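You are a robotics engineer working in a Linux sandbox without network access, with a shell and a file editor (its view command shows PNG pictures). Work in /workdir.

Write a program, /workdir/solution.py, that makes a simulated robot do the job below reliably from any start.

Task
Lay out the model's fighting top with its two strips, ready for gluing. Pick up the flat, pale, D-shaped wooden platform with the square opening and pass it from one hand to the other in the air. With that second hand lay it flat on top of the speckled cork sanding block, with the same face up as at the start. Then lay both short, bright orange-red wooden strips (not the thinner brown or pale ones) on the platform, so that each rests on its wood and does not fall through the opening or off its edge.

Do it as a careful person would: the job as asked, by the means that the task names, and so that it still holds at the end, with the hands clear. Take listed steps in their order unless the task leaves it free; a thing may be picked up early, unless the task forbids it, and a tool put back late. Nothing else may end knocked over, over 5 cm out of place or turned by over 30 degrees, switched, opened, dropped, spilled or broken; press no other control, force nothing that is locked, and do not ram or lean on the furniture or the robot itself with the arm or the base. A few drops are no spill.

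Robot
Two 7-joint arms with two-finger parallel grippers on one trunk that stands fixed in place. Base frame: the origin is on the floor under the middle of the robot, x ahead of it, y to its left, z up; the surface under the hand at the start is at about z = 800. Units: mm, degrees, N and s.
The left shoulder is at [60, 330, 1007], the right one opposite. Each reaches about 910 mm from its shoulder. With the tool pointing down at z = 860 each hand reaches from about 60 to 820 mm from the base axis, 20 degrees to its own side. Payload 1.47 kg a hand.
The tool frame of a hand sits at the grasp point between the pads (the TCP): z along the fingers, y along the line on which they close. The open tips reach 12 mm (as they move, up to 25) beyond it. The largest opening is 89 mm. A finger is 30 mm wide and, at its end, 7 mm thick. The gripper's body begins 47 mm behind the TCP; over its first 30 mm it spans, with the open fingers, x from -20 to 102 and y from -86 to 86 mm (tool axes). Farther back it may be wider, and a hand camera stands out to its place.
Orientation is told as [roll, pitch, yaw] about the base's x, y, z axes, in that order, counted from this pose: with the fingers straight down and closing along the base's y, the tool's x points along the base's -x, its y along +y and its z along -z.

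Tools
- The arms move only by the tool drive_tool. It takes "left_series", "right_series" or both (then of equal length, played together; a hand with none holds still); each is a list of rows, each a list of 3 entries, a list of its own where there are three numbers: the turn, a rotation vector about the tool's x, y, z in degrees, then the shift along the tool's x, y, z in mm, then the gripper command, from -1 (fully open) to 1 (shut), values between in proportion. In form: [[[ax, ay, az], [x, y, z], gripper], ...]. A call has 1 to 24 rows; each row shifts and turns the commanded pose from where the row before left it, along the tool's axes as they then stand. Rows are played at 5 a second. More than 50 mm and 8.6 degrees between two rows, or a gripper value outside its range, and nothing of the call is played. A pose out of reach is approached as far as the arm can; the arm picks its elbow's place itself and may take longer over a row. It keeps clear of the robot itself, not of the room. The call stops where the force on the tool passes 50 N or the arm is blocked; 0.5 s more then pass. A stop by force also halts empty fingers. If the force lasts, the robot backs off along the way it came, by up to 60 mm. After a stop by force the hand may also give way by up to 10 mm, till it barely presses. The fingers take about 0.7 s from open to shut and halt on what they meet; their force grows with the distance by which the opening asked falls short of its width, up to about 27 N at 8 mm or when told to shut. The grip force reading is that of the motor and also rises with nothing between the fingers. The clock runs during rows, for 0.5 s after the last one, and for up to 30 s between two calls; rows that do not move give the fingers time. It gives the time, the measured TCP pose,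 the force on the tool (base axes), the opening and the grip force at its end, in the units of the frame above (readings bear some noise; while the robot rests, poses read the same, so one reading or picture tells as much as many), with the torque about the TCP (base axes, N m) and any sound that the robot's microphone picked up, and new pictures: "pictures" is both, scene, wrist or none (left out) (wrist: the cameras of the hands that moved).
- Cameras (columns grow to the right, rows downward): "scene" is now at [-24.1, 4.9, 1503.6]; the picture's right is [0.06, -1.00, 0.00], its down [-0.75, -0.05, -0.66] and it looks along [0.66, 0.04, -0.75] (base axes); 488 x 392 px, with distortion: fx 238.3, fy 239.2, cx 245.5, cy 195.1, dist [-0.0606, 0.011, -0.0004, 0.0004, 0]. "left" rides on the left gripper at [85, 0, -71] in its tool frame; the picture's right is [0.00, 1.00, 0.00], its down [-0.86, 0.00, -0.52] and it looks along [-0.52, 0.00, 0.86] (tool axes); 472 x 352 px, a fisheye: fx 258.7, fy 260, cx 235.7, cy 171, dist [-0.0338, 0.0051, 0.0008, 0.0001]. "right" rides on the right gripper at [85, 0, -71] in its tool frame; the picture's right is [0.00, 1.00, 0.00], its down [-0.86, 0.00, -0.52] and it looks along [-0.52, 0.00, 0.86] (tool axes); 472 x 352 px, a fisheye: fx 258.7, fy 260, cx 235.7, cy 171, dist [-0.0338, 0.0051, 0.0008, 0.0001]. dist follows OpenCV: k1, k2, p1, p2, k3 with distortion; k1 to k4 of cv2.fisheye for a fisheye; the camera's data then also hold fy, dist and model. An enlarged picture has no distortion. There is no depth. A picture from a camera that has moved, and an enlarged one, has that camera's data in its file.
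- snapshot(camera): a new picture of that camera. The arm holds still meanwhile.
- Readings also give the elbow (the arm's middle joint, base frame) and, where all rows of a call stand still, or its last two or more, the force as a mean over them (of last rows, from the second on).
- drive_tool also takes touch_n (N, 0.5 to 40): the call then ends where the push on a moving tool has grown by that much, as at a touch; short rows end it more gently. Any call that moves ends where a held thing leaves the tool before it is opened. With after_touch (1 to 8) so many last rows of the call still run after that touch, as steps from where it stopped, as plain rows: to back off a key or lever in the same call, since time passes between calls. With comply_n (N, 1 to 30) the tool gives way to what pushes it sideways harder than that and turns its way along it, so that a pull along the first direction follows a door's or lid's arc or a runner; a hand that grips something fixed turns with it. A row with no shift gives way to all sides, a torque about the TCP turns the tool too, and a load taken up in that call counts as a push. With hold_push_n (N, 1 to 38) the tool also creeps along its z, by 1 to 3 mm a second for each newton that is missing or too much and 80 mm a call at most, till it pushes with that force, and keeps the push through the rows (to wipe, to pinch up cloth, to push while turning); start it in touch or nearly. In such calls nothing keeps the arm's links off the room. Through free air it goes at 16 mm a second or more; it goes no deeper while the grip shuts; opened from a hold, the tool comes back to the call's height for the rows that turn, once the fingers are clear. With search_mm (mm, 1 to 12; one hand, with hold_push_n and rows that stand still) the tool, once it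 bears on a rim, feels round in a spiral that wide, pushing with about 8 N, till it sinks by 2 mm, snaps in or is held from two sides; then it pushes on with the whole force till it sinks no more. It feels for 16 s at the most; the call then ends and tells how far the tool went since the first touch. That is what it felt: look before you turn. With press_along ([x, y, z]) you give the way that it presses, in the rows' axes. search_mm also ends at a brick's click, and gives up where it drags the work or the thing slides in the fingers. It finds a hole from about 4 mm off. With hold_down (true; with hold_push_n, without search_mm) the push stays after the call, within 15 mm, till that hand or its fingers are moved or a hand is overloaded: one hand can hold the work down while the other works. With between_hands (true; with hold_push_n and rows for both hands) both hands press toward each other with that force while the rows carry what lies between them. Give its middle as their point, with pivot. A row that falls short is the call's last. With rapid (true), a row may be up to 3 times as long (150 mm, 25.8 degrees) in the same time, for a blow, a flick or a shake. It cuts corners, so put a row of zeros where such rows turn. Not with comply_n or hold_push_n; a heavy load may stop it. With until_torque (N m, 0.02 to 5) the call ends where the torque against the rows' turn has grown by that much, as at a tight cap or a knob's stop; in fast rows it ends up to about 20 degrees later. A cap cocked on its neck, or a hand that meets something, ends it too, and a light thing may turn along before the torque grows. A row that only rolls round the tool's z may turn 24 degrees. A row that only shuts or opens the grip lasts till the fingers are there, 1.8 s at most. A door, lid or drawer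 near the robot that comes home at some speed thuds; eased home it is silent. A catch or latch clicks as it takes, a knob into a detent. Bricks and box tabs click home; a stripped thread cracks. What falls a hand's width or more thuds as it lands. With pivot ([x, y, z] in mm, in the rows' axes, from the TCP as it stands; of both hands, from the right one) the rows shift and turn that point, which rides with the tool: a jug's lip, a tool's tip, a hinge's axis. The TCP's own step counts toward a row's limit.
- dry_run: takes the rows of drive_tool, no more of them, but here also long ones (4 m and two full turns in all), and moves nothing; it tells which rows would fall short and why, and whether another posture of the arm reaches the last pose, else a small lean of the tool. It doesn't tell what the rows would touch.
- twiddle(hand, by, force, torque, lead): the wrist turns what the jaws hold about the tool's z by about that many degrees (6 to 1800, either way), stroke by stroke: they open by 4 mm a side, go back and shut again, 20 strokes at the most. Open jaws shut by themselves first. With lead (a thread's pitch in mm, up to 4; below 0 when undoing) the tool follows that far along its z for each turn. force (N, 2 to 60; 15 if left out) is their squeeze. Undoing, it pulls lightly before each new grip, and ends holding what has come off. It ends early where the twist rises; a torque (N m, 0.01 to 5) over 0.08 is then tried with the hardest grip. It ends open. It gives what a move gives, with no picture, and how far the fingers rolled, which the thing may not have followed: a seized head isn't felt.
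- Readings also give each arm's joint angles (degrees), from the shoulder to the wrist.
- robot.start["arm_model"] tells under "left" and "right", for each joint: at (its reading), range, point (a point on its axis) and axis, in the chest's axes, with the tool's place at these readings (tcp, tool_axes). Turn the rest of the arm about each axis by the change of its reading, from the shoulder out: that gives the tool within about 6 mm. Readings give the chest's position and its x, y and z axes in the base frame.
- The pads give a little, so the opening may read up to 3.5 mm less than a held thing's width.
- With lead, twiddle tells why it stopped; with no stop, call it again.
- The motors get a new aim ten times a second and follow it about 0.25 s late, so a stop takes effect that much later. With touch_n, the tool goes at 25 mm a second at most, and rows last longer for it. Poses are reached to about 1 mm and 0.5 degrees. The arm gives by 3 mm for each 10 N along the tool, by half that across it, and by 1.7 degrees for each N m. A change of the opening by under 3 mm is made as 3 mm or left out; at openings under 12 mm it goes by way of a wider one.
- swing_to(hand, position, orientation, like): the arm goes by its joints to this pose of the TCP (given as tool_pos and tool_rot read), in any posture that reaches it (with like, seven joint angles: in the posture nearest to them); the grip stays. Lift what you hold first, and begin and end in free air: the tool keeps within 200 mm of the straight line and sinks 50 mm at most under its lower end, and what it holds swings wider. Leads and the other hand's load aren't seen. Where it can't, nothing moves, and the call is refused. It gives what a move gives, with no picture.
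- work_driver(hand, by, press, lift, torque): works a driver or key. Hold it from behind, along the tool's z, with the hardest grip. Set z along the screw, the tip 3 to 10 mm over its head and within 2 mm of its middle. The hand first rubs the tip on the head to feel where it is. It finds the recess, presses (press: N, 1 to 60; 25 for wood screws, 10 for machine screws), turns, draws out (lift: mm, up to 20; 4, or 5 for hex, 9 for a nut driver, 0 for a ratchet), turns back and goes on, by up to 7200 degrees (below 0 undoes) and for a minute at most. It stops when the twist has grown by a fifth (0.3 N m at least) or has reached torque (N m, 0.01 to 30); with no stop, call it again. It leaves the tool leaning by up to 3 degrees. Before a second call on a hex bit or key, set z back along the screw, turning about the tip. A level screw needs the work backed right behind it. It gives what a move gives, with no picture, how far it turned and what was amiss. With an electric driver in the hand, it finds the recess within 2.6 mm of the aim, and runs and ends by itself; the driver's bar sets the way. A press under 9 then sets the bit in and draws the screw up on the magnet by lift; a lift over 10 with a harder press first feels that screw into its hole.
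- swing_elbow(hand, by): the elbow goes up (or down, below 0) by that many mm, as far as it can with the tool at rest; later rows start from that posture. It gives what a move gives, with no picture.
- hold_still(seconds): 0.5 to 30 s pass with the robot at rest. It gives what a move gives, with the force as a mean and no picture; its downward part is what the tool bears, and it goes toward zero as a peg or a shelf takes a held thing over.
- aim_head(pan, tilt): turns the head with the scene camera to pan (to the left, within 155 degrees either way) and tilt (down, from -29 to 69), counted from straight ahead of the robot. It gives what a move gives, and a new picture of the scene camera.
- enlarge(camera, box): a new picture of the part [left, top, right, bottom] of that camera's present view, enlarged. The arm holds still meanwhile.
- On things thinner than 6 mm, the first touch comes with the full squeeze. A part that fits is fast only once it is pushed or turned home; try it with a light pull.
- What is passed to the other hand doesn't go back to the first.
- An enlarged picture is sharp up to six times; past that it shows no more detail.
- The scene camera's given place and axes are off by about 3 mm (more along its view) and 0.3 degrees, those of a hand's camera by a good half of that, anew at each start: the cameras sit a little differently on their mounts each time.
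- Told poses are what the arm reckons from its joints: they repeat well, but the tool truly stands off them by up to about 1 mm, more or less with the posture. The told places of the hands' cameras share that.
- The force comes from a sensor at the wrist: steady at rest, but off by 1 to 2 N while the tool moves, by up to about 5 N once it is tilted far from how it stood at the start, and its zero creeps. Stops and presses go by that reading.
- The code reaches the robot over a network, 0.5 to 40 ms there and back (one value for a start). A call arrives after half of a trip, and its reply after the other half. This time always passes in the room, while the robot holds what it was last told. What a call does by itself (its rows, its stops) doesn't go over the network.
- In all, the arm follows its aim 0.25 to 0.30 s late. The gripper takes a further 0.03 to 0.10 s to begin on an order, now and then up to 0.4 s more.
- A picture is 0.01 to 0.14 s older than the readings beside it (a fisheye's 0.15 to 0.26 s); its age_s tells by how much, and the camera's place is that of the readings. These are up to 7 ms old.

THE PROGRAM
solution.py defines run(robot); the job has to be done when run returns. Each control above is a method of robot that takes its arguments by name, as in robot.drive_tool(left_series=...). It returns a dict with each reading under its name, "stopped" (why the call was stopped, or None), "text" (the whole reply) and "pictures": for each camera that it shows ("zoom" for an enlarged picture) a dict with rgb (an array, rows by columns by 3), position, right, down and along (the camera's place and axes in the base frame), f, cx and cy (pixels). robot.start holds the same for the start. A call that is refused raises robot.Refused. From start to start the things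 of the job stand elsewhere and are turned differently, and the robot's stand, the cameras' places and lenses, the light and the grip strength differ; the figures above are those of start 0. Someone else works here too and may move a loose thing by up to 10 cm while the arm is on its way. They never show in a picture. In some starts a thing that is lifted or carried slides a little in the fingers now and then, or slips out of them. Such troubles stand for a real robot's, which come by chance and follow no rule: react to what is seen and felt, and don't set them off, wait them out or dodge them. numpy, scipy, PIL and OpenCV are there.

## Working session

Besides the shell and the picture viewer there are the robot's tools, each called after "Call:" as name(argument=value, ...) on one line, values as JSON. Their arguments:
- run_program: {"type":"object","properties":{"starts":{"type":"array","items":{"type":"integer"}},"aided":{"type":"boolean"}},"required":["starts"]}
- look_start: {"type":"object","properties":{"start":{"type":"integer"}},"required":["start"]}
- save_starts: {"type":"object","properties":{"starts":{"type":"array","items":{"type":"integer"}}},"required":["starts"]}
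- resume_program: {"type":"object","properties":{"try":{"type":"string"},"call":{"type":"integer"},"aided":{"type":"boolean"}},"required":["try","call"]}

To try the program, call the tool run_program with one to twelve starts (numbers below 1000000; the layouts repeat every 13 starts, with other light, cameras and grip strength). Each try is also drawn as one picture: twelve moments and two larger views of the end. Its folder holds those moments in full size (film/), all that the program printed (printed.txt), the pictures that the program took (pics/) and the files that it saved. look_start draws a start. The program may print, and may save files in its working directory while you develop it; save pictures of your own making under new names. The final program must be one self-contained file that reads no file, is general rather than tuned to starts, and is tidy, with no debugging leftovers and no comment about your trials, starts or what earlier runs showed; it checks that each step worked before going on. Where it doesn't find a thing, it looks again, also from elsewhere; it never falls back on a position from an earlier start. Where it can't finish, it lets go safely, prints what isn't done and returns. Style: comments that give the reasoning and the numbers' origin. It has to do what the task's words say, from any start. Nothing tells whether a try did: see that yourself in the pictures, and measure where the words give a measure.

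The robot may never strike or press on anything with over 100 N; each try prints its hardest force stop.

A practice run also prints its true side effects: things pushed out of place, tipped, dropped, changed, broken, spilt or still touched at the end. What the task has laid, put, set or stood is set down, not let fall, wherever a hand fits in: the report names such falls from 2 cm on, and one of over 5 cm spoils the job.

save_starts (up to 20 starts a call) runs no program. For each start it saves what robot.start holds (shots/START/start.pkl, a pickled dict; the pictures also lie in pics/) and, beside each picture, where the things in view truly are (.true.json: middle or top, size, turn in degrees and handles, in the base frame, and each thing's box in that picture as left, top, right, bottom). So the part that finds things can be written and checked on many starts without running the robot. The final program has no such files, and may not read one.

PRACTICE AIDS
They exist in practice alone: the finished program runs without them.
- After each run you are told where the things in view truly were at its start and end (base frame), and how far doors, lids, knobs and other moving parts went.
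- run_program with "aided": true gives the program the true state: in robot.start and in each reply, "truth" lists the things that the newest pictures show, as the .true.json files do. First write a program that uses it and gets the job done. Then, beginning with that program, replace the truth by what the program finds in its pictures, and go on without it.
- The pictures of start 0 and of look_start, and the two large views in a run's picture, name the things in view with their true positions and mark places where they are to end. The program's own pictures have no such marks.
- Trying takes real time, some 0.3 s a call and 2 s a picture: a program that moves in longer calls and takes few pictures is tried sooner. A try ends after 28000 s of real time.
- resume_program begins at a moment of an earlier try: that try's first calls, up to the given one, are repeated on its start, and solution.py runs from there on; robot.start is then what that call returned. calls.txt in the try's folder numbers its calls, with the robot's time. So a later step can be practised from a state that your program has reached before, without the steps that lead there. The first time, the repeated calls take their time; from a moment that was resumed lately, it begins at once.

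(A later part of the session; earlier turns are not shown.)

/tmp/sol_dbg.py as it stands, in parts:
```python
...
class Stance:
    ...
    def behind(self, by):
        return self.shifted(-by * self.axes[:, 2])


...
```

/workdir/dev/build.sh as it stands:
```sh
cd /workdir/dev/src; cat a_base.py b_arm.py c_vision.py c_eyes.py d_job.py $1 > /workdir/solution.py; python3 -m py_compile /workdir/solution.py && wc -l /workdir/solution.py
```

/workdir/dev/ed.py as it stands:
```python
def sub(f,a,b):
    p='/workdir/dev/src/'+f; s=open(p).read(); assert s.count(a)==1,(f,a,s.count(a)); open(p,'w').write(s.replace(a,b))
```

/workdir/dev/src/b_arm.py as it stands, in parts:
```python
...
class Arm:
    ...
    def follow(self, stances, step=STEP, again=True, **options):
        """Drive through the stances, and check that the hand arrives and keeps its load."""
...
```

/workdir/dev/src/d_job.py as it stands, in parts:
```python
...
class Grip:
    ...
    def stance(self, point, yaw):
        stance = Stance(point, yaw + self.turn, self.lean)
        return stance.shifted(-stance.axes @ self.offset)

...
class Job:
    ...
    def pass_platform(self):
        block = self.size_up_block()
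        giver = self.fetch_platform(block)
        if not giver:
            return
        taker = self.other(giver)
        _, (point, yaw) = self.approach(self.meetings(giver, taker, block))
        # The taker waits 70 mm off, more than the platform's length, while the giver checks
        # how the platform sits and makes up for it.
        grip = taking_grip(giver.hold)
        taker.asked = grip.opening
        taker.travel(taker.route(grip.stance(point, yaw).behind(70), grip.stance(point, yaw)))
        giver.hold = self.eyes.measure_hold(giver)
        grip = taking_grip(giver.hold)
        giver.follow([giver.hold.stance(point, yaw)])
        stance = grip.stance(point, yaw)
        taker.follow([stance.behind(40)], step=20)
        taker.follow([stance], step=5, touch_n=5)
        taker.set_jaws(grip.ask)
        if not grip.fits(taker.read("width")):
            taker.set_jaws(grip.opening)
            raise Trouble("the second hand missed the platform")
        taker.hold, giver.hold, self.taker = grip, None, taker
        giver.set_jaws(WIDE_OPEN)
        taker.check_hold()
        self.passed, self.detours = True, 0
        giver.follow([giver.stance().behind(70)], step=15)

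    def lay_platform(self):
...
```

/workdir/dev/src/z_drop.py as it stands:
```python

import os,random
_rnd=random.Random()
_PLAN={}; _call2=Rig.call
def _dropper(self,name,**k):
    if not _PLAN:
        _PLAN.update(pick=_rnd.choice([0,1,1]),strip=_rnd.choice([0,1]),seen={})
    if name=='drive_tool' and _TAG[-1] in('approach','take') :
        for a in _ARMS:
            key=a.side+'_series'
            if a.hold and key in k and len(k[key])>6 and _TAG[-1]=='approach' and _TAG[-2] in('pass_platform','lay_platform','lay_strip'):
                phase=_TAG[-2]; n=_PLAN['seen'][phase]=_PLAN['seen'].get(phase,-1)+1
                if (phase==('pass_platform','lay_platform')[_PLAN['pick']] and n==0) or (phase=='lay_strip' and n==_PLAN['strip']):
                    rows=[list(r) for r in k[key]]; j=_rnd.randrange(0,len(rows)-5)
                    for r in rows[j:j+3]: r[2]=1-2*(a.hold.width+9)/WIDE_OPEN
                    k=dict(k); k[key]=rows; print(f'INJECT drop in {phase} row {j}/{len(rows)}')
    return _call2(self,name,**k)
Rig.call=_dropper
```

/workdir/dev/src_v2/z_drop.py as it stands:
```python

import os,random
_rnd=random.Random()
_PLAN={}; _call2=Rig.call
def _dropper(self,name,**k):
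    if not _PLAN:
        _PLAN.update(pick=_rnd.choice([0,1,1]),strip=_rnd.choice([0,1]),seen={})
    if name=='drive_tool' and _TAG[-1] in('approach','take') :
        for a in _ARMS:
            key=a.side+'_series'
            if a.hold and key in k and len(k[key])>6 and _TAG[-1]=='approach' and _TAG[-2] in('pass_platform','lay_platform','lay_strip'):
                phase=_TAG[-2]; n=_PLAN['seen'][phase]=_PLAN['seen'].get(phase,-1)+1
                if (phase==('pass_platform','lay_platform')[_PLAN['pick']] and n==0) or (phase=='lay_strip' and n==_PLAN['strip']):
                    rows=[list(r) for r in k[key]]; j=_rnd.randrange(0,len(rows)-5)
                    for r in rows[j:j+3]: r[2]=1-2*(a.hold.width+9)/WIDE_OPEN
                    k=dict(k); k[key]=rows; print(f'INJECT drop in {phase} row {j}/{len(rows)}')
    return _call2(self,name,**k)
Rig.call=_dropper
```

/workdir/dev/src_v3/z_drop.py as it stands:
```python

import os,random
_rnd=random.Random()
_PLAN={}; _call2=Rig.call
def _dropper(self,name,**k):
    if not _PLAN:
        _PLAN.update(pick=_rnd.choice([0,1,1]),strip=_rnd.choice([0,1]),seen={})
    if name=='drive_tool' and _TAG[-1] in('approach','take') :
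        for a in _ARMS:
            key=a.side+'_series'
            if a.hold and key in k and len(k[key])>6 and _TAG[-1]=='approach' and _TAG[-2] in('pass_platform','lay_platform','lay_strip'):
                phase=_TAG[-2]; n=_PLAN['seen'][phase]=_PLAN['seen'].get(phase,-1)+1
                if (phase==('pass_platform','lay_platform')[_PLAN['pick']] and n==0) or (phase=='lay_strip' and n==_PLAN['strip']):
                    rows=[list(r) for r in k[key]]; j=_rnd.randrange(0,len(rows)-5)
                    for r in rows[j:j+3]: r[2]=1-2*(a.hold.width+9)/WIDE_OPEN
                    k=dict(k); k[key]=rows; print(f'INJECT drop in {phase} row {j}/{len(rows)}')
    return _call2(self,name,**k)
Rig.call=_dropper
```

```bash
cd /workdir; PYTHONPATH=dev:$PYTHONPATH python3 - <<'E'
from ed import sub
sub('d_job.py','''        giver.follow([giver.stance().behind(70)], step=15)
''','''        giver.follow([giver.stance().behind(55)], step=15)  # Its tips end 3 cm over the platform.
''')
E
sh dev/build.sh "z_debug.py z_ghost.py"
```

```text
1483 /workdir/solution.py
```

Call:
run_program(starts=[9,12,22,25,2,3], aided=true)

```text
start 9: the program ran to its end; ended at 1913 s after 1037 calls; force stops 0; side effects: none; picture: runs/035_start9/film.png
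truly, at the start (base frame, mm): fighting top middle [483.0, 621.0, 805.0], turned -41.0 degrees; sanding block middle [374.0, 303.0, 815.0], turned 90.0 degrees; notched trestletree middle [786.0, 495.0, 805.0], turned -158.0 degrees; notched trestletree middle [123.0, 467.0, 802.0], turned 171.0 degrees; marker cap middle [338.0, 730.0, 807.0], turned -159.0 degrees; steel rule middle [346.0, 729.0, 803.0], turned -164.0 degrees; glue tube cap middle [364.0, 677.0, 810.0], turned -96.0 degrees; pin vice middle [375.0, 645.0, 810.0], turned 23.0 degrees; glue tube middle [383.0, 675.0, 807.0], turned -96.0 degrees; flat marker middle [391.0, 750.0, 807.0], turned -159.0 degrees; lime strip middle [405.0, 734.0, 804.0], turned -164.0 degrees; pencil middle [229.0, 937.0, 804.0], turned -41.0 degrees; paper scrap middle [422.0, 703.0, 804.0], its own corners [[396.0, 693.0, 803.0], [432.0, 663.0, 803.0], [457.0, 723.0, 804.0], [421.0, 731.0, 806.0]], 100% lying open; narrow lime strip middle [430.0, 735.0, 804.0], turned -164.0 degrees; black bottle cap middle [434.0, 682.0, 807.0], turned -45.0 degrees; thread hank middle [431.0, 795.0, 804.0], turned -45.0 degrees
truly, at the end (base frame, mm): fighting top middle [483.0, 621.0, 805.0], turned -41.0 degrees; sanding block middle [432.0, 244.0, 815.0], turned 89.0 degrees; notched trestletree middle [123.0, 467.0, 802.0], turned 171.0 degrees
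truly, parts that move: drill switch turns from -12 (shut) to 12 (open) degrees: -12 at the start, -12 to -12 on the way, -12 at the end; drill chuck turns from 0 (shut) to 360 (open) degrees: 0 at the start, 0 to 0 on the way, 0 at the end; drill quill slides from 0 (shut) to 30 (open) mm: -0 at the start, -0 to -0 on the way, -0 at the end; drill feed lever turns from 0 (shut) to 60 (open) degrees: -0 at the start, -0 to -0 on the way, -0 at the end; sanding disc turns from 0 (shut) to 360 (open) degrees: 0 at the start, 0 to 0 on the way, 0 at the end; sander switch turns from -12 (shut) to 12 (open) degrees: -12 at the start, -12 to -12 on the way, -12 at the end; serving bobbin slides from 0 (shut) to 130 (open) mm: 0 at the start, 0 to 0 on the way, 0 at the end; serving lay shaft turns from 0 (shut) to 360 (open) degrees: -0 at the start, -0 to -0 on the way, -0 at the end
ok0 ok0 ok0 ok0 ok0 ok0 ok0 ok0 ok0 ok0 ok0 ok0 ok0 ok0 ok0 ok0

start 12: the program ran to its end; ended at 1887 s after 1082 calls; force stops 0; side effects: none; picture: runs/035_start12/film.png
truly, at the start (base frame, mm): fighting top middle [389.0, 573.0, 805.0], turned -135.0 degrees; sanding block middle [374.0, 408.0, 815.0], turned -120.0 degrees; notched trestletree middle [716.0, 500.0, 805.0], turned -105.0 degrees; notched trestletree middle [246.0, 368.0, 802.0], turned -34.0 degrees; walnut batten middle [462.0, 586.0, 804.0], turned -84.0 degrees; pin vice middle [339.0, 680.0, 810.0], turned 23.0 degrees; nail file middle [412.0, 694.0, 805.0], turned 33.0 degrees; empty zip bag middle [541.0, 585.0, 804.0], its own corners [[472.0, 622.0, 804.0], [530.0, 501.0, 804.0], [613.0, 540.0, 804.0], [556.0, 662.0, 804.0]], 100% lying open; glue tube middle [348.0, 710.0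, 807.0], turned -96.0 degrees; glue tube cap middle [329.0, 712.0, 810.0], turned -96.0 degrees; black bottle cap middle [398.0, 717.0, 807.0], turned -45.0 degrees; paper scrap middle [386.0, 738.0, 804.0], its own corners [[360.0, 729.0, 803.0], [397.0, 698.0, 803.0], [421.0, 758.0, 804.0], [385.0, 767.0, 806.0]], 100% lying open; lime strip middle [370.0, 769.0, 804.0], turned -164.0 degrees; narrow lime strip middle [395.0, 770.0, 804.0], turned -164.0 degrees; marker cap middle [303.0, 765.0, 807.0], turned -159.0 degrees; steel rule middle [311.0, 765.0, 803.0], turned -164.0 degrees
truly, at the end (base frame, mm): fighting top middle [389.0, 573.0, 805.0], turned -135.0 degrees; sanding block middle [374.0, 408.0, 815.0], turned -120.0 degrees; notched trestletree middle [672.0, 535.0, 805.0], turned -107.0 degrees; notched trestletree middle [246.0, 368.0, 802.0], turned -34.0 degrees
truly, parts that move: drill switch turns from -12 (shut) to 12 (open) degrees: -12 at the start, -12 to -12 on the way, -12 at the end; drill chuck turns from 0 (shut) to 360 (open) degrees: 0 at the start, 0 to 0 on the way, 0 at the end; drill quill slides from 0 (shut) to 30 (open) mm: -0 at the start, -0 to -0 on the way, -0 at the end; serving bobbin slides from 0 (shut) to 130 (open) mm: 0 at the start, 0 to 0 on the way, 0 at the end; drill feed lever turns from 0 (shut) to 60 (open) degrees: -0 at the start, -0 to -0 on the way, -0 at the end; serving lay shaft turns from 0 (shut) to 360 (open) degrees: -0 at the start, -0 to -0 on the way, -0 at the end; serving crank turns from 0 (shut) to 360 (open) degrees: -0 at the start, -0 to -0 on the way, -0 at the end
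ok0 ok0 ok0 ok0 ok0 ok0 ok0 ok0 ok0 ok1 ok0 ok0 ok0 ok0 ok0 ok0

start 22: the program ran to its end; ended at 1879 s after 1055 calls; force stops 0; side effects: none; picture: runs/035_start22/film.png
truly, at the start (base frame, mm): fighting top middle [483.0, 621.0, 805.0], turned -41.0 degrees; sanding block middle [374.0, 303.0, 815.0], turned 90.0 degrees; notched trestletree middle [786.0, 495.0, 805.0], turned -158.0 degrees; notched trestletree middle [123.0, 467.0, 802.0], turned 171.0 degrees; pin vice middle [375.0, 645.0, 810.0], turned 23.0 degrees; walnut batten middle [497.0, 551.0, 804.0], turned -84.0 degrees; glue tube cap middle [364.0, 677.0, 810.0], turned -96.0 degrees; glue tube middle [383.0, 675.0, 807.0], turned -96.0 degrees; nail file middle [447.0, 658.0, 805.0], turned 33.0 degrees; black bottle cap middle [434.0, 682.0, 807.0], turned -45.0 degrees; paper scrap middle [422.0, 703.0, 804.0], its own corners [[396.0, 693.0, 803.0], [432.0, 663.0, 803.0], [457.0, 723.0, 804.0], [421.0, 731.0, 806.0]], 100% lying open; empty zip bag middle [577.0, 549.0, 804.0], its own corners [[508.0, 587.0, 804.0], [565.0, 465.0, 804.0], [649.0, 505.0, 804.0], [591.0, 627.0, 804.0]], 100% lying open; marker cap middle [338.0, 730.0, 807.0], turned -159.0 degrees; steel rule middle [346.0, 729.0, 803.0], turned -164.0 degrees; lime strip middle [405.0, 734.0, 804.0], turned -164.0 degrees; narrow lime strip middle [430.0, 735.0, 804.0], turned -164.0 degrees
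truly, at the end (base frame, mm): fighting top middle [483.0, 621.0, 805.0], turned -41.0 degrees; sanding block middle [443.0, 262.0, 815.0], turned 90.0 degrees; notched trestletree middle [786.0, 495.0, 805.0], turned -158.0 degrees; notched trestletree middle [123.0, 467.0, 802.0], turned 171.0 degrees
truly, parts that move: drill switch turns from -12 (shut) to 12 (open) degrees: -12 at the start, -12 to -12 on the way, -12 at the end; drill chuck turns from 0 (shut) to 360 (open) degrees: 0 at the start, 0 to 0 on the way, 0 at the end; drill quill slides from 0 (shut) to 30 (open) mm: -0 at the start, -0 to -0 on the way, -0 at the end; serving bobbin slides from 0 (shut) to 130 (open) mm: 0 at the start, 0 to 0 on the way, 0 at the end; drill feed lever turns from 0 (shut) to 60 (open) degrees: -0 at the start, -0 to -0 on the way, -0 at the end; vice knob turns from 0 (shut) to 2160 (open) degrees: 0 at the start, 0 to 0 on the way, 0 at the end; sanding disc turns from 0 (shut) to 360 (open) degrees: 0 at the start, 0 to 0 on the way, 0 at the end; serving lay shaft turns from 0 (shut) to 360 (open) degrees: -0 at the start, -0 to -0 on the way, -0 at the end
ok0 ok0 ok0 ok0 ok0 ok0 ok0 ok0 ok0 ok0 ok0 ok1 ok0 ok0 ok0 ok0

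start 25: the program ran to its end; ended at 1933 s after 1078 calls; force stops 0; side effects: none; picture: runs/035_start25/film.png
truly, at the start (base frame, mm): fighting top middle [389.0, 573.0, 805.0], turned -135.0 degrees; sanding block middle [374.0, 408.0, 815.0], turned -120.0 degrees; notched trestletree middle [716.0, 500.0, 805.0], turned -105.0 degrees; notched trestletree middle [246.0, 368.0, 802.0], turned -34.0 degrees; walnut batten middle [462.0, 586.0, 804.0], turned -84.0 degrees; empty zip bag middle [541.0, 585.0, 804.0], its own corners [[472.0, 622.0, 804.0], [530.0, 501.0, 804.0], [613.0, 540.0, 804.0], [556.0, 662.0, 804.0]], 100% lying open; pin vice middle [339.0, 680.0, 810.0], turned 23.0 degrees; nail file middle [412.0, 694.0, 805.0], turned 33.0 degrees; black bottle cap middle [398.0, 717.0, 807.0], turned -45.0 degrees; glue tube middle [348.0, 710.0, 807.0], turned -96.0 degrees; glue tube cap middle [329.0, 712.0, 810.0], turned -96.0 degrees; paper scrap middle [386.0, 738.0, 804.0], its own corners [[360.0, 729.0, 803.0], [397.0, 698.0, 803.0], [421.0, 758.0, 804.0], [385.0, 767.0, 806.0]], 100% lying open; cutting mat middle [555.0, 697.0, 801.0], turned -45.0 degrees; crosstree middle [521.0, 746.0, 804.0], turned -5.0 degrees; narrow lime strip middle [395.0, 770.0, 804.0], turned -164.0 degrees; lime strip middle [370.0, 769.0, 804.0], turned -164.0 degrees
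truly, at the end (base frame, mm): fighting top middle [389.0, 573.0, 805.0], turned -135.0 degrees; sanding block middle [374.0, 408.0, 815.0], turned -120.0 degrees; notched trestletree middle [618.0, 478.0, 805.0], turned -119.0 degrees; notched trestletree middle [246.0, 368.0, 802.0], turned -34.0 degrees
truly, parts that move: drill switch turns from -12 (shut) to 12 (open) degrees: -12 at the start, -12 to -12 on the way, -12 at the end; drill chuck turns from 0 (shut) to 360 (open) degrees: 0 at the start, 0 to 0 on the way, 0 at the end; drill quill slides from 0 (shut) to 30 (open) mm: -0 at the start, -0 to -0 on the way, -0 at the end; drill feed lever turns from 0 (shut) to 60 (open) degrees: -0 at the start, -0 to -0 on the way, -0 at the end; serving bobbin slides from 0 (shut) to 130 (open) mm: 0 at the start, 0 to 0 on the way, 0 at the end; serving lay shaft turns from 0 (shut) to 360 (open) degrees: -0 at the start, -0 to -0 on the way, -0 at the end; serving crank turns from 0 (shut) to 360 (open) degrees: -0 at the start, -0 to -0 on the way, -0 at the end
ok0 ok0 ok1 ok0 ok2 ok1 ok0 ok0 ok0 ok0 ok0 ok0 ok1 ok0 ok0 ok0

start 2: the program ran to its end; ended at 2246 s after 1134 calls; force stops 0; side effects: none; picture: runs/035_start2/film.png
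truly, at the start (base frame, mm): fighting top middle [831.0, 97.0, 805.0], turned -86.0 degrees; sanding block middle [570.0, -103.0, 815.0], turned -10.0 degrees; notched trestletree middle [745.0, -197.0, 805.0], turned -6.0 degrees; notched trestletree middle [491.0, 46.0, 802.0], turned -115.0 degrees; pin vice middle [771.0, 191.0, 810.0], turned -22.0 degrees; glue tube middle [798.0, 206.0, 807.0], turned -141.0 degrees
truly, at the end (base frame, mm): fighting top middle [831.0, 97.0, 805.0], turned -86.0 degrees; sanding block middle [570.0, -103.0, 815.0], turned -10.0 degrees; notched trestletree middle [745.0, -197.0, 805.0], turned -6.0 degrees; notched trestletree middle [491.0, 46.0, 802.0], turned -115.0 degrees
truly, parts that move: drill switch turns from -12 (shut) to 12 (open) degrees: -12 at the start, -12 to -12 on the way, -12 at the end; drill quill slides from 0 (shut) to 30 (open) mm: -0 at the start, -0 to -0 on the way, -0 at the end; drill chuck turns from 0 (shut) to 360 (open) degrees: 0 at the start, 0 to 0 on the way, 0 at the end; drill feed lever turns from 0 (shut) to 60 (open) degrees: -0 at the start, -0 to -0 on the way, -0 at the end; serving bobbin slides from 0 (shut) to 130 (open) mm: 0 at the start, 0 to 0 on the way, 0 at the end
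ok0 ok0 ok0 ok1 ok0 ok0 ok0 ok0 ok0 ok0 ok0 ok0 ok0 ok0 ok0 ok0

start 3: the program ran to its end; ended at 1982 s after 971 calls; force stops 0; side effects: none; picture: runs/035_start3/film.png
truly, at the start (base frame, mm): fighting top middle [781.0, 97.0, 805.0], turned -86.0 degrees; sanding block middle [438.0, -43.0, 815.0], turned -119.0 degrees; notched trestletree middle [775.0, -166.0, 805.0], turned 65.0 degrees; notched trestletree middle [423.0, 227.0, 802.0], turned -100.0 degrees; pin vice middle [721.0, 191.0, 810.0], turned -22.0 degrees
truly, at the end (base frame, mm): fighting top middle [781.0, 97.0, 805.0], turned -86.0 degrees; sanding block middle [438.0, -43.0, 815.0], turned -119.0 degrees; notched trestletree middle [775.0, -166.0, 805.0], turned 65.0 degrees; notched trestletree middle [423.0, 227.0, 802.0], turned -100.0 degrees
truly, parts that move: drill switch turns from -12 (shut) to 12 (open) degrees: -12 at the start, -12 to -12 on the way, -12 at the end; drill quill slides from 0 (shut) to 30 (open) mm: -0 at the start, -0 to -0 on the way, -0 at the end; drill chuck turns from 0 (shut) to 360 (open) degrees: 0 at the start, 0 to 0 on the way, 0 at the end; drill feed lever turns from 0 (shut) to 60 (open) degrees: -0 at the start, -0 to -0 on the way, -0 at the end; serving bobbin slides from 0 (shut) to 130 (open) mm: 0 at the start, 0 to 0 on the way, 0 at the end; serving lay shaft turns from 0 (shut) to 360 (open) degrees: -0 at the start, -0 to -0 on the way, -0 at the end; serving crank turns from 0 (shut) to 360 (open) degrees: -0 at the start, -0 to -0 on the way, -0 at the end
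ok0 ok0 ok0 ok0 ok0 ok0 ok0 ok0 ok0 ok0 ok0 ok0 ok0 ok0 ok0 ok0
```

```bash
cd /workdir; grep -h RESULT runs/035_*/debug.txt | grep -v " 0 [0-9]*s" | cut -c1-230; sh dev/build.sh "z_debug.py z_drop.py"
```

```text
RESULT 9 ok p(655,449,131) b(205,415,96) s(586,245,153) s(450,598,190) {} 1 104s 592 {'no hand finds a way.'}
RESULT 3 ok p(824,97,306) b(558,8,176) s(468,379,211) s(764,-172,94) {} 1 116s 228 {"the right hand didn't arrive (out of reach)."}
RESULT 11 ok p(416,618,319) b(401,244,200) s(218,530,344) s(597,370,220) {} 1 128s 736 {"the right hand didn't arrive (out of reach)."}
RESULT 2 ok p(395,638,353) b(454,332,350) s(253,499,168) s(746,535,121) {} 1 109s 122 {"the left hand didn't arrive (out of reach)."}
RESULT 4 ok p(595,439,131) b(217,347,322) s(332,229,281) s(505,704,171) {'put_aside': 1} 2 143s 255 {'no hand finds a way.'}
RESULT 5 ok p(427,513,99) b(439,319,17) s(234,584,142) s(655,487,205) {} 1 124s 340 {"the right hand didn't arrive (out of reach)."}
RESULT 12 ok p(455,650,319) b(494,282,6) s(296,544,274) s(710,564,15) {} 1 116s 816 {"the right hand didn't arrive (out of reach)."}
1444 /workdir/solution.py
```

Call:
run_program(starts=[39,68,69,70,71,72,73,75,76,80], aided=true)

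```text
start 39: the program ran to its end; ended at 317 s after 206 calls; force stops 0; side effects: none; picture: runs/036_start39/film.png
truly, at the start (base frame, mm): fighting top middle [822.0, 140.0, 805.0], turned 86.0 degrees; sanding block middle [507.0, 55.0, 815.0], turned 39.0 degrees; notched trestletree middle [732.0, -151.0, 805.0], turned -131.0 degrees; notched trestletree middle [413.0, 328.0, 802.0], turned 162.0 degrees; pin vice middle [721.0, 241.0, 810.0], turned -22.0 degrees
truly, at the end (base frame, mm): fighting top middle [506.0, 56.0, 832.0], turned -141.0 degrees; sanding block middle [507.0, 55.0, 815.0], turned 39.0 degrees; notched trestletree middle [490.0, 75.0, 835.0], turned -141.0 degrees; notched trestletree middle [520.0, 36.0, 835.0], turned -141.0 degrees
truly, parts that move: drill switch turns from -12 (shut) to 12 (open) degrees: -12 at the start, -12 to -12 on the way, -12 at the end; drill chuck turns from 0 (shut) to 360 (open) degrees: 0 at the start, 0 to 0 on the way, 0 at the end; drill quill slides from 0 (shut) to 30 (open) mm: -0 at the start, -0 to -0 on the way, -0 at the end; drill feed lever turns from 0 (shut) to 60 (open) degrees: -0 at the start, -0 to -0 on the way, -0 at the end
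INJECT drop in lay_platform row 0/12
Trying again: the platform left the right hand.
INJECT drop in lay_strip row 5/11
Trying again: the strip left the right hand.
Done: the platform lies on the block with both strips on it.

start 68: the program ran to its end; ended at 268 s after 176 calls; force stops 0; side effects: none; picture: runs/036_start68/film.png
truly, at the start (base frame, mm): fighting top middle [781.0, 97.0, 805.0], turned -86.0 degrees; sanding block middle [438.0, -43.0, 815.0], turned -119.0 degrees; notched trestletree middle [775.0, -166.0, 805.0], turned 65.0 degrees; notched trestletree middle [423.0, 227.0, 802.0], turned -100.0 degrees; empty zip bag middle [796.0, -20.0, 804.0], its own corners [[774.0, 56.0, 804.0], [729.0, -71.0, 804.0], [816.0, -102.0, 804.0], [861.0, 24.0, 804.0]], 100% lying open
truly, at the end (base frame, mm): fighting top middle [439.0, -45.0, 832.0], turned -119.0 degrees; sanding block middle [438.0, -43.0, 815.0], turned -118.0 degrees; notched trestletree middle [459.0, -55.0, 835.0], turned 63.0 degrees; notched trestletree middle [416.0, -34.0, 835.0], turned -119.0 degrees
truly, parts that move: drill switch turns from -12 (shut) to 12 (open) degrees: -12 at the start, -12 to -12 on the way, -12 at the end; drill quill slides from 0 (shut) to 30 (open) mm: -0 at the start, -0 to -0 on the way, -0 at the end; drill chuck turns from 0 (shut) to 360 (open) degrees: 0 at the start, 0 to 0 on the way, 0 at the end; drill feed lever turns from 0 (shut) to 60 (open) degrees: -0 at the start, -0 to -0 on the way, -0 at the end
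INJECT drop in pass_platform row 2/9
Trying again: the platform left the left hand.
INJECT drop in lay_strip row 3/10
Trying again: the strip left the right hand.
Done: the platform lies on the block with both strips on it.

start 69: the program ran to its end; ended at 375 s after 228 calls; force stops 0; side effects: none; picture: runs/036_start69/film.png
truly, at the start (base frame, mm): fighting top middle [781.0, 97.0, 805.0], turned -86.0 degrees; sanding block middle [452.0, -43.0, 815.0], turned -163.0 degrees; notched trestletree middle [585.0, 405.0, 802.0], turned -116.0 degrees
truly, at the end (base frame, mm): fighting top middle [451.0, -44.0, 832.0], turned -163.0 degrees; sanding block middle [451.0, -44.0, 815.0], turned -163.0 degrees; notched trestletree middle [443.0, -23.0, 835.0], turned -163.0 degrees; notched trestletree middle [454.0, -68.0, 835.0], turned -163.0 degrees
truly, parts that move: drill switch turns from -12 (shut) to 12 (open) degrees: -12 at the start, -12 to -12 on the way, -12 at the end; drill quill slides from 0 (shut) to 30 (open) mm: -0 at the start, -0 to -0 on the way, -0 at the end; drill chuck turns from 0 (shut) to 360 (open) degrees: 0 at the start, 0 to 0 on the way, 0 at the end; drill feed lever turns from 0 (shut) to 60 (open) degrees: -0 at the start, -0 to -0 on the way, -0 at the end; sanding disc turns from 0 (shut) to 360 (open) degrees: 0 at the start, 0 to 0 on the way, 0 at the end
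INJECT drop in lay_platform row 5/13
Trying again: the platform left the right hand.
Trying again: the right hand didn't arrive (stopped in row 18 (right hand): the force on the tool changed by as much as was asked; the commanded pose now lies on the row's line, as far along as the tool got).
Trying again: the strip isn't where it was.
Trying again: the strip has turned.
INJECT drop in lay_strip row 0/10
Trying again: the strip left the right hand.
Done: the platform lies on the block with both strips on it.

start 70: the program ran to its end; ended at 313 s after 185 calls; force stops 0; side effects: none; picture: runs/036_start70/film.png
truly, at the start (base frame, mm): fighting top middle [781.0, 97.0, 805.0], turned -86.0 degrees; sanding block middle [464.0, -134.0, 815.0], turned -180.0 degrees; notched trestletree middle [456.0, -28.0, 802.0], turned -78.0 degrees; pin vice middle [721.0, 191.0, 810.0], turned -22.0 degrees; glue tube middle [748.0, 206.0, 807.0], turned -141.0 degrees; walnut batten middle [741.0, 37.0, 804.0], turned -129.0 degrees; marker cap middle [755.0, 276.0, 807.0], turned 156.0 degrees; nail file middle [782.0, 149.0, 805.0], turned -12.0 degrees; steel rule middle [761.0, 270.0, 803.0], turned 151.0 degrees; black bottle cap middle [789.0, 175.0, 807.0], turned -90.0 degrees; paper scrap middle [795.0, 198.0, 804.0], its own corners [[770.0, 210.0, 803.0], [774.0, 163.0, 803.0], [834.0, 188.0, 804.0], [815.0, 219.0, 806.0]], 100% lying open
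truly, at the end (base frame, mm): fighting top middle [463.0, -136.0, 832.0], turned 1.0 degrees; sanding block middle [464.0, -134.0, 815.0], turned -180.0 degrees; notched trestletree middle [464.0, -161.0, 835.0], turned 1.0 degrees; notched trestletree middle [464.0, -114.0, 835.0], turned 0.0 degrees
truly, parts that move: serving bobbin slides from 0 (shut) to 130 (open) mm: 0 at the start, 0 to 0 on the way, 0 at the end; serving crank turns from 0 (shut) to 360 (open) degrees: -0 at the start, -0 to -0 on the way, -0 at the end; serving lay shaft turns from 0 (shut) to 360 (open) degrees: -0 at the start, -0 to -0 on the way, -0 at the end; drill switch turns from -12 (shut) to 12 (open) degrees: -12 at the start, -12 to -12 on the way, -12 at the end; drill quill slides from 0 (shut) to 30 (open) mm: -0 at the start, -0 to -0 on the way, -0 at the end; drill chuck turns from 0 (shut) to 360 (open) degrees: 0 at the start, 0 to 0 on the way, 0 at the end; drill feed lever turns from 0 (shut) to 60 (open) degrees: -0 at the start, -0 to -0 on the way, -0 at the end
INJECT drop in pass_platform row 3/9
Trying again: the platform left the left hand.
INJECT drop in lay_strip row 4/15
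Trying again: the strip left the right hand.
Done: the platform lies on the block with both strips on it.

start 71: the program ran to its end; ended at 320 s after 221 calls; force stops 0; side effects: none; picture: runs/036_start71/film.png
truly, at the start (base frame, mm): fighting top middle [731.0, 97.0, 805.0], turned -86.0 degrees; sanding block middle [523.0, -161.0, 815.0], turned 104.0 degrees; notched trestletree middle [710.0, -143.0, 805.0], turned 113.0 degrees; notched trestletree middle [471.0, 221.0, 802.0], turned 79.0 degrees; pin vice middle [671.0, 191.0, 810.0], turned -22.0 degrees; glue tube middle [698.0, 206.0, 807.0], turned -141.0 degrees; marker cap middle [705.0, 276.0, 807.0], turned 156.0 degrees; steel rule middle [711.0, 270.0, 803.0], turned 151.0 degrees; nail file middle [732.0, 149.0, 805.0], turned -12.0 degrees; black bottle cap middle [739.0, 175.0, 807.0], turned -90.0 degrees; paper scrap middle [745.0, 198.0, 804.0], its own corners [[720.0, 210.0, 803.0], [724.0, 163.0, 803.0], [784.0, 188.0, 804.0], [765.0, 219.0, 806.0]], 100% lying open; lime strip middle [756.0, 232.0, 804.0], turned 151.0 degrees; flat marker middle [757.0, 253.0, 807.0], turned 156.0 degrees; narrow lime strip middle [774.0, 215.0, 804.0], turned 151.0 degrees; cotton rag middle [690.0, -398.0, 801.0], its own corners [[614.0, -344.0, 801.0], [615.0, -346.0, 803.0], [765.0, -348.0, 802.0], [764.0, -347.0, 801.0]], 52% lying open; empty zip bag middle [746.0, -20.0, 804.0], its own corners [[724.0, 56.0, 804.0], [679.0, -71.0, 804.0], [766.0, -102.0, 804.0], [811.0, 24.0, 804.0]], 100% lying open
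truly, at the end (base frame, mm): fighting top middle [523.0, -161.0, 832.0], turned -76.0 degrees; sanding block middle [523.0, -161.0, 815.0], turned 104.0 degrees; notched trestletree middle [546.0, -159.0, 835.0], turned -76.0 degrees; notched trestletree middle [500.0, -167.0, 835.0], turned 103.0 degrees
truly, parts that move: drill switch turns from -12 (shut) to 12 (open) degrees: -12 at the start, -12 to -12 on the way, -12 at the end; drill chuck turns from 0 (shut) to 360 (open) degrees: 0 at the start, 0 to 0 on the way, 0 at the end; drill quill slides from 0 (shut) to 30 (open) mm: -0 at the start, -0 to -0 on the way, -0 at the end; drill feed lever turns from 0 (shut) to 60 (open) degrees: -0 at the start, -0 to -0 on the way, -0 at the end
INJECT drop in lay_platform row 0/7
Trying again: the platform left the right hand.
Trying again: the right hand missed the platform.
Trying again: the platform isn't where it was.
INJECT drop in lay_strip row 0/12
Trying again: the strip left the left hand.
Done: the platform lies on the block with both strips on it.

start 72: the program ran to its end; ended at 273 s after 175 calls; force stops 0; side effects: none; picture: runs/036_start72/film.png
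truly, at the start (base frame, mm): fighting top middle [731.0, 97.0, 805.0], turned -86.0 degrees; sanding block middle [511.0, 12.0, 815.0], turned 5.0 degrees; notched trestletree middle [356.0, 127.0, 802.0], turned -83.0 degrees; pin vice middle [671.0, 191.0, 810.0], turned -22.0 degrees
truly, at the end (base frame, mm): fighting top middle [508.0, 14.0, 832.0], turned -174.0 degrees; sanding block middle [511.0, 12.0, 815.0], turned 5.0 degrees; notched trestletree middle [510.0, -10.0, 835.0], turned 5.0 degrees; notched trestletree middle [503.0, 38.0, 835.0], turned -175.0 degrees
truly, parts that move: drill switch turns from -12 (shut) to 12 (open) degrees: -12 at the start, -12 to -12 on the way, -12 at the end; drill quill slides from 0 (shut) to 30 (open) mm: -0 at the start, -0 to -0 on the way, -0 at the end
INJECT drop in pass_platform row 0/8
Trying again: the platform left the left hand.
INJECT drop in lay_strip row 4/15
Trying again: the strip left the left hand.
Done: the platform lies on the block with both strips on it.

start 73: the program ran to its end; ended at 278 s after 183 calls; force stops 0; side effects: none; picture: runs/036_start73/film.png
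truly, at the start (base frame, mm): fighting top middle [781.0, 97.0, 805.0], turned -86.0 degrees; sanding block middle [445.0, -91.0, 815.0], turned -99.0 degrees; notched trestletree middle [774.0, -227.0, 805.0], turned -168.0 degrees; notched trestletree middle [485.0, 188.0, 802.0], turned 74.0 degrees; pin vice middle [721.0, 191.0, 810.0], turned -22.0 degrees; glue tube middle [748.0, 206.0, 807.0], turned -141.0 degrees; marker cap middle [755.0, 276.0, 807.0], turned 156.0 degrees; walnut batten middle [741.0, 37.0, 804.0], turned -129.0 degrees; steel rule middle [761.0, 270.0, 803.0], turned 151.0 degrees; nail file middle [782.0, 149.0, 805.0], turned -12.0 degrees
truly, at the end (base frame, mm): fighting top middle [444.0, -91.0, 832.0], turned -99.0 degrees; sanding block middle [445.0, -91.0, 815.0], turned -99.0 degrees; notched trestletree middle [419.0, -87.0, 835.0], turned -100.0 degrees; notched trestletree middle [466.0, -97.0, 835.0], turned 80.0 degrees
truly, parts that move: serving bobbin slides from 0 (shut) to 130 (open) mm: 0 at the start, 0 to 0 on the way, 0 at the end; serving lay shaft turns from 0 (shut) to 360 (open) degrees: -0 at the start, -0 to -0 on the way, -0 at the end; serving crank turns from 0 (shut) to 360 (open) degrees: -0 at the start, -0 to -0 on the way, -0 at the end; drill switch turns from -12 (shut) to 12 (open) degrees: -12 at the start, -12 to -12 on the way, -12 at the end; drill feed lever turns from 0 (shut) to 60 (open) degrees: -0 at the start, -0 to -0 on the way, -0 at the end; drill quill slides from 0 (shut) to 30 (open) mm: -0 at the start, -0 to -0 on the way, -0 at the end; drill chuck turns from 0 (shut) to 360 (open) degrees: 0 at the start, 0 to 0 on the way, 0 at the end
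INJECT drop in pass_platform row 1/10
Trying again: the platform left the left hand.
INJECT drop in lay_strip row 2/13
Trying again: the strip left the right hand.
Done: the platform lies on the block with both strips on it.

start 75: the program ran to its end; ended at 376 s after 183 calls; force stops 0; side effects: fighting top was dropped, not set down; picture: runs/036_start75/film.png
truly, at the start (base frame, mm): fighting top middle [781.0, 97.0, 805.0], turned -86.0 degrees; sanding block middle [451.0, 42.0, 815.0], turned -167.0 degrees; notched trestletree middle [705.0, -178.0, 805.0], turned -155.0 degrees; notched trestletree middle [471.0, 366.0, 802.0], turned 180.0 degrees; empty zip bag middle [796.0, -20.0, 804.0], its own corners [[774.0, 56.0, 804.0], [729.0, -71.0, 804.0], [816.0, -102.0, 804.0], [861.0, 24.0, 804.0]], 100% lying open; cotton rag middle [740.0, -398.0, 801.0], its own corners [[664.0, -344.0, 801.0], [665.0, -346.0, 803.0], [815.0, -348.0, 802.0], [814.0, -347.0, 801.0]], 52% lying open
truly, at the end (base frame, mm): fighting top middle [530.0, -5.0, 817.0], turned -127.0 degrees; sanding block middle [451.0, 42.0, 815.0], turned -166.0 degrees; notched trestletree middle [705.0, -178.0, 805.0], turned -155.0 degrees; notched trestletree middle [471.0, 366.0, 802.0], turned 180.0 degrees
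INJECT drop in lay_platform row 5/14
Trying again: the platform left the right hand.
Not done: laying the platform and the strips; the platform is nowhere to be seen.

start 76: the program ran to its end; ended at 276 s after 182 calls; force stops 0; side effects: none; picture: runs/036_start76/film.png
truly, at the start (base frame, mm): fighting top middle [731.0, 147.0, 805.0], turned -86.0 degrees; sanding block middle [453.0, 105.0, 815.0], turned -26.0 degrees; notched trestletree middle [442.0, 9.0, 802.0], turned -49.0 degrees; pin vice middle [671.0, 241.0, 810.0], turned -22.0 degrees; walnut batten middle [691.0, 87.0, 804.0], turned -129.0 degrees
truly, at the end (base frame, mm): fighting top middle [456.0, 103.0, 832.0], turned -26.0 degrees; sanding block middle [453.0, 105.0, 815.0], turned -26.0 degrees; notched trestletree middle [448.0, 82.0, 835.0], turned -26.0 degrees; notched trestletree middle [467.0, 125.0, 835.0], turned -25.0 degrees
truly, parts that move: sanding disc turns from 0 (shut) to 360 (open) degrees: 0 at the start, 0 to 0 on the way, 0 at the end; drill switch turns from -12 (shut) to 12 (open) degrees: -12 at the start, -12 to -12 on the way, -12 at the end; drill quill slides from 0 (shut) to 30 (open) mm: -0 at the start, -0 to -0 on the way, -0 at the end; drill chuck turns from 0 (shut) to 360 (open) degrees: 0 at the start, 0 to 0 on the way, 0 at the end; drill feed lever turns from 0 (shut) to 60 (open) degrees: -0 at the start, -0 to -0 on the way, -0 at the end
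INJECT drop in lay_platform row 2/10
Trying again: the platform left the right hand.
INJECT drop in lay_strip row 4/23
Trying again: the strip left the right hand.
Done: the platform lies on the block with both strips on it.

start 80: the program ran to its end; ended at 343 s after 224 calls; force stops 0; side effects: none; picture: runs/036_start80/film.png
truly, at the start (base frame, mm): fighting top middle [831.0, 97.0, 805.0], turned -86.0 degrees; sanding block middle [570.0, -103.0, 815.0], turned -10.0 degrees; notched trestletree middle [745.0, -197.0, 805.0], turned -6.0 degrees; notched trestletree middle [491.0, 46.0, 802.0], turned -115.0 degrees; pin vice middle [771.0, 191.0, 810.0], turned -22.0 degrees
truly, at the end (base frame, mm): fighting top middle [574.0, -105.0, 832.0], turned -10.0 degrees; sanding block middle [570.0, -103.0, 815.0], turned -10.0 degrees; notched trestletree middle [579.0, -82.0, 835.0], turned -10.0 degrees; notched trestletree middle [570.0, -127.0, 835.0], turned 171.0 degrees
truly, parts that move: drill quill slides from 0 (shut) to 30 (open) mm: -0 at the start, -0 to -0 on the way, -0 at the end; drill feed lever turns from 0 (shut) to 60 (open) degrees: -0 at the start, -0 to -0 on the way, -0 at the end
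Trying again: the left hand missed the platform.
INJECT drop in lay_platform row 4/14
Trying again: the platform left the left hand.
INJECT drop in lay_strip row 4/13
Trying again: the strip left the right hand.
Done: the platform lies on the block with both strips on it.
```

```bash
cd /workdir; grep -n "didn't arrive" -B14 -A8 runs/036_start69/debug.txt | cut -c1-220; echo ------; grep -n "missed the platform" -B22 -A14 runs/036_start71/debug.txt | cut -c1-220; echo -----; grep -n "missed the platform" -B22 -A14 runs/036_start80/debug.txt | cut -c1-220
```

```text
178-97 snapshot {'camera': 'right'}
179-98 enlarge {'camera': 'right', 'box': [150, 190, 325, 352]}
180-   SIGHT right strip 65 [ 886.7 -164.7  804.5] 91.0 s1.00 err [-0.3  1.3 -2. ] -0.0 tilt 0
181-99 t166 r 5 p [ 886.9 -165.1  858.4] r [   0.   58. -179.] q [  0  65  18  56 -94  13  83] ez 1084 w 15.7 F [ 0.4 -1.4  0.4] 
182-   TRUE before lower [('notc', array([ 887., -166.,  805.]), 91.0)]
183->> lower Stance(point=array([ 887.2, -164.7,  827.6]), yaw=0.9622445586947492, lean=58)
184-100 t168 r 7 p [ 887.  -164.2  833.2] r [   0.   58. -179.] q [  0  67  16  54 -97  13  87] ez 1069 w 15.7 F [ 0.2 -1.1  0.1] 
185-101 t170 r 10 p [ 887.3 -164.5  828.5] r [   0.   58. -179.] q [  0  68  16  54 -97  13  88] ez 1066 w 15.7 F [ 0.9 -1.4  0.6] TOUCH
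186-102 t170 r 2 p [ 887.3 -164.5  828.5] r [   0.   58. -179.] q [  0  68  16  54 -97  13  88] ez 1066 w 15.7 F [ 0.7 -1.5  0.1] 
187-<< lower 0.8771390186121835
188-   TRUE after lower [('notc', array([ 887., -166.,  805.]), 91.0)]
189-103 t172 r 3 p [ 887.2 -164.5  828.5] r [  -1.   58. -179.] q [  0  68  16  53 -98  12  88] ez 1065 w 15.7 F [ 0.1 -1.5  2.3] 
190->> rake right ('rake', -90, 58) ('strip', array([ 886.7, -164.7,  804.5]), 91.0)
191-104 t176 r 24 p [ 822.2 -165.2  828.6] r [   0.   58. -179.] q [   0   53   13   76 -122   14  117] ez 1140 w 15.7 F [-0.2 -1.   2.4] TOUCH
192:PRINT Trying again: the right hand didn't arrive (stopped in row 18 (right hand): the force on the tool changed by as much as was asked; the commanded pose now lies on the row's line, as far along as the tool got).
193->> back_off
194-105 t178 r 9 p [ 686.7 -195.8  988.9] r [   0.   58. -179.] q [  -3   13   13  112 -112    8  114] ez 1280 w 15.7 F [ 0.7 -1.1 -0.3] 
195-106 t182 SWING right p [ 218.3 -696.9 1090.6] q [-78 -31   9 132   6  59  -5] ez 1282 None
196-107 t183 r 1 p [ 219.  -696.7 1090. ] r [  0.  20. 113.] q [-78 -31   9 132   6  59  -5] ez 1282 w 88.8 F [ 0.2  0.  -0.8] 
197->> lay_strip ('platform', array([450.6, -44.7, 833. ]), np.float64(197.0)) 1
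198->> reach_for ('strip', array([581.5, 399.4, 804.5]), 63.3) 
199->> approach 
200-109 t188 l 24 p [615.2 408.9 929.2] r [  -0.   16. -151.] q [-21  10  16 116 -14  39  32] ez 1285 w 88.3 F [ 0.1 -0.3  0. ] 
------
113->> approach 
114-61 t99 r 24 p [ 466.6  -54.4 1020.8] r [   0.   20. -146.] q [ -9 -15  40 126  15  45 -11] ez 1299 w 88.9 F [ 0.8 -0.4  0.3] 
115-62 t102 r 13 p [534.4  -8.2 895.1] r [  0.  20. -91.] q [-23  30  59 111 -13  41 -50] ez 1245 w 88.9 F [ 1.1 -0.6  0.1] 
116-63 t104 r 4 p [534.   -8.4 878.3] r [ -0.  20. -90.] q [-22  32  57 111 -14  40 -51] ez 1238 w 88.9 F [ 1.1 -0.4  0.2] 
117-<< approach ('right', ('carry', 180, 20))
118->> measure right ('platform', array([534. ,  -8.4, 804.5]), np.float64(269.3))
119-64 snapshot {'camera': 'right'}
120-65 enlarge {'camera': 'right', 'box': [126, 82, 345, 295]}
121-   SIGHT right platform 80 [529.  -11.9 804.5] 269.7 s0.84 err [ 0.  -0.9  1. ] -0.3 tilt 0
122-   SIGHT right platform 80 [584.2  32.8 804.5] 0.2 s0.23 err [55.2 43.8  1. ] 90.2 tilt 0
123-66 t107 r 5 p [528.5 -11.  853.5] r [  0.  20. -90.] q [-21  33  55 114 -16  36 -50] ez 1235 w 83.9 F [ 1.1 -0.6  0.2] 
124-   TRUE before lower [('figh', array([444., -51., 802.]), -92.0)]
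125->> lower Stance(point=array([529.1, -11.3, 820.1]), yaw=np.float64(449.7328506121886), lean=20)
126-67 t109 r 8 p [529.6 -11.6 825.6] r [ -0.  20. -90.] q [-19  36  52 114 -18  33 -50] ez 1223 w 83.9 F [ 1.3 -0.3  0.2] 
127-68 t112 r 10 p [528.9 -11.3 818.6] r [  0.  20. -90.] q [-18  36  51 115 -18  32 -49] ez 1222 w 83.9 F [ 0.8 -0.3  0.9] TOUCH
128-69 t112 r 2 p [528.9 -11.3 818.7] r [  0.  20. -90.] q [-18  36  51 115 -19  32 -49] ez 1222 w 83.9 F [ 0.9 -0.6  0.8] 
129-<< lower -1.3679066271234888
130-   TRUE after lower [('figh', array([442., -51., 802.]), -92.0)]
131-70 t114 r 3 p [529.2 -11.4 821. ] r [  0.  20. -90.] q [-18  36  51 115 -18  32 -49] ez 1223 w 83.9 F [ 1.1 -0.5  0.3] 
132->> take right ('carry', 180, 20) ('platform', array([529. , -11.9, 804.5]), np.float64(269.7))
133-71 t114 r 1 p [530.5 -11.7 823. ] r [  0.  20. -90.] q [-18  36  51 114 -18  33 -50] ez 1222 w 69.1 F [ 2.3 -1.4  2.8] 
134-72 t116 r 1 p [529.7 -10.8 820.9] r [  0.  20. -90.] q [-18  36  51 114 -18  33 -50] ez 1222 w 84.2 F [ 1.1 -0.6  0.1] 
135:PRINT Trying again: the right hand missed the platform.
136->> back_off
137-73 t117 r 7 p [480.1 -45.1 989.7] r [ -0.  20. -90.] q [-63  10  94 118   8  52 -64] ez 1296 w 84.2 F [ 1.1 -0.7  0.2] 
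138-74 t120 SWING right p [ 172.  -713.9 1089.9] q [-62 -31  -9 132  -6  59   5] ez 1283 None
139-75 t121 r 1 p [ 171.9 -714.  1090. ] r [ -0.  20. 106.] q [-62 -31  -9 132  -6  59   5] ez 1282 w 88.9 F [-0.8 -0.4 -0.5] 
140->> lay_platform
141->> size_up_block
142->> reach_for ('platform', array([529. , -11.9, 804.5]), np.float64(269.7)) 
143->> approach 
144-77 t126 r 24 p [ 465.1  -55.  1019.6] r [  -0.   20. -146.] q [ -9 -15  40 126  15  46 -11] ez 1300 w 88.9 F [ 0.5 -0.6  0.5] 
145-78 t130 r 13 p [529.6 -14.6 895.4] r [  0.  32. -90.] q [-36  35  68 118  -6  32 -61] ez 1236 w 88.9 F [ 1.8 -0.6  0.2] 
146-79 t131 r 4 p [528.3 -14.7 878.9] r [ -0.  32. -90.] q [-34  36  66 119  -6  30 -61] ez 1230 w 88.9 F [ 1.5 -0.5  0.4] 
147-<< approach ('right', ('carry', 180, 32))
148->> measure right ('platform', array([529. , -11.9, 804.5]), np.float64(269.7))
149-80 snapshot {'camera': 'right'}
-----
92->> approach 
93-50 t82 l 24 p [578.5 142.4 972.3] r [ -0.  20. 160.] q [-17   3  37 120  -3  37   2] ez 1296 w 88.8 F [-0.1 -0.1  0.1] 
94-51 t86 l 13 p [617.4 124.3 895.4] r [ 1. 58. 99.] q [-56  58  73 115   5  29 -87] ez 1145 w 88.8 F [0.5 0.3 0.4] 
95-52 t88 l 4 p [617.4 125.1 876.8] r [-0. 58. 98.] q [-55  60  71 115   4  27 -88] ez 1137 w 88.8 F [0.2 0.4 0.2] 
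96-<< approach ('left', ('pass', 0, 58))
97->> measure left ('platform', array([619.6, 110.9, 803. ]), -81.4)
98-53 snapshot {'camera': 'left'}
99-54 enlarge {'camera': 'left', 'box': [131, 154, 341, 352]}
100-   SIGHT left platform 80 [622.3 114.9 803. ] 279.0 s0.82 err [ 0.3  2.9 -0.5] 0.0 tilt 0
101-   SIGHT left platform 80 [628.7  74.8 803. ] 99.4 s0.22 err [  6.7 -37.2  -0.5] -179.6 tilt 0
102-55 t91 l 5 p [619.7 128.7 852.6] r [-0. 58. 99.] q [-54  62  69 115   3  26 -90] ez 1125 w 83.6 F [0.2 0.4 0.1] 
103-   TRUE before lower [('figh', array([622., 112., 802.]), -81.0)]
104->> lower Stance(point=array([620.1, 128.8, 820.3]), yaw=np.float64(-80.96269442636988), lean=58)
105-56 t93 l 8 p [620.8 129.4 826. ] r [  1.  58. 100.] q [-52  65  67 114   2  25 -91] ez 1110 w 83.6 F [-0.1  0.2  0.4] 
106-57 t95 l 10 p [620.2 128.6 821.1] r [-0. 58. 99.] q [-52  66  66 114   2  24 -92] ez 1107 w 83.6 F [0.5 0.2 0.7] TOUCH
107-58 t96 l 2 p [620.1 128.5 821.2] r [-0. 58. 99.] q [-52  66  66 114   2  24 -92] ez 1107 w 83.6 F [0.  0.3 0.5] 
108-<< lower 0.9014330791187604
109-   TRUE after lower [('figh', array([622., 112., 802.]), -81.0)]
110-59 t97 l 3 p [619.7 129.4 822.1] r [-0. 58. 99.] q [-52  66  66 114   2  24 -92] ez 1107 w 83.6 F [0.  0.2 0.2] 
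111->> take left ('pass', 0, 58) ('platform', array([622.3, 114.9, 803. ]), np.float64(-81.0))
112-60 t98 l 1 p [621.  130.2 823.5] r [ 0. 58. 99.] q [-52  65  66 114   2  24 -92] ez 1107 w 69.2 F [0.3 1.1 2.7] 
113-61 t99 l 1 p [620.  129.1 821.5] r [ 0. 58. 99.] q [-52  66  66 113   2  25 -92] ez 1106 w 84.0 F [-0.1  0.1  0.1] 
114:PRINT Trying again: the left hand missed the platform.
115->> back_off
116-62 t101 l 7 p [563.8 148.9 990.2] r [-0. 58. 99.] q [-75  50  90 125   8  35 -81] ez 1194 w 84.0 F [0.2 0.2 0.2] 
117-63 t104 SWING left p [ 180.   712.  1090.2] q [-62 -31  -8 132  -5  59   4] ez 1284 None
118-64 t105 l 1 p [ 180.8  711.9 1090.2] r [   0.   20. -108.] q [-62 -31  -7 132  -5  59   4] ez 1284 w 88.8 F [0.2 0.  0.4] 
119->> pass_platform
120->> size_up_block
121->> fetch_platform ('block', array([ 568.9, -104.7,  830. ]), np.float64(170.4))
122-   laying_cost right 0.3
123-   laying_cost left 0.4
124->> reach_for ('platform', array([622.3, 114.9, 803. ]), np.float64(-81.0)) 
125->> approach 
126-68 t110 r 24 p [ 455.   -40.3 1020.3] r [   0.   20. -144.] q [-34 -28  62 125  34  52 -25] ez 1277 w 88.8 F [-0.2 -0.2  0.1] 
127-69 t114 r 15 p [585.3  53.9 894.9] r [  0.  58. -80.] q [-135  -39  147   93   85   76 -124] ez 1203 w 88.8 F [-0.4 -0.6  0.2] 
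128-70 t118 r 5 p [627.1  84.  877.1] r [ -1.  58. -82.] q [-137  -50  148   78   88   76 -118] ez 1158 w 88.8 F [-0.5 -0.3  0.5] 
```

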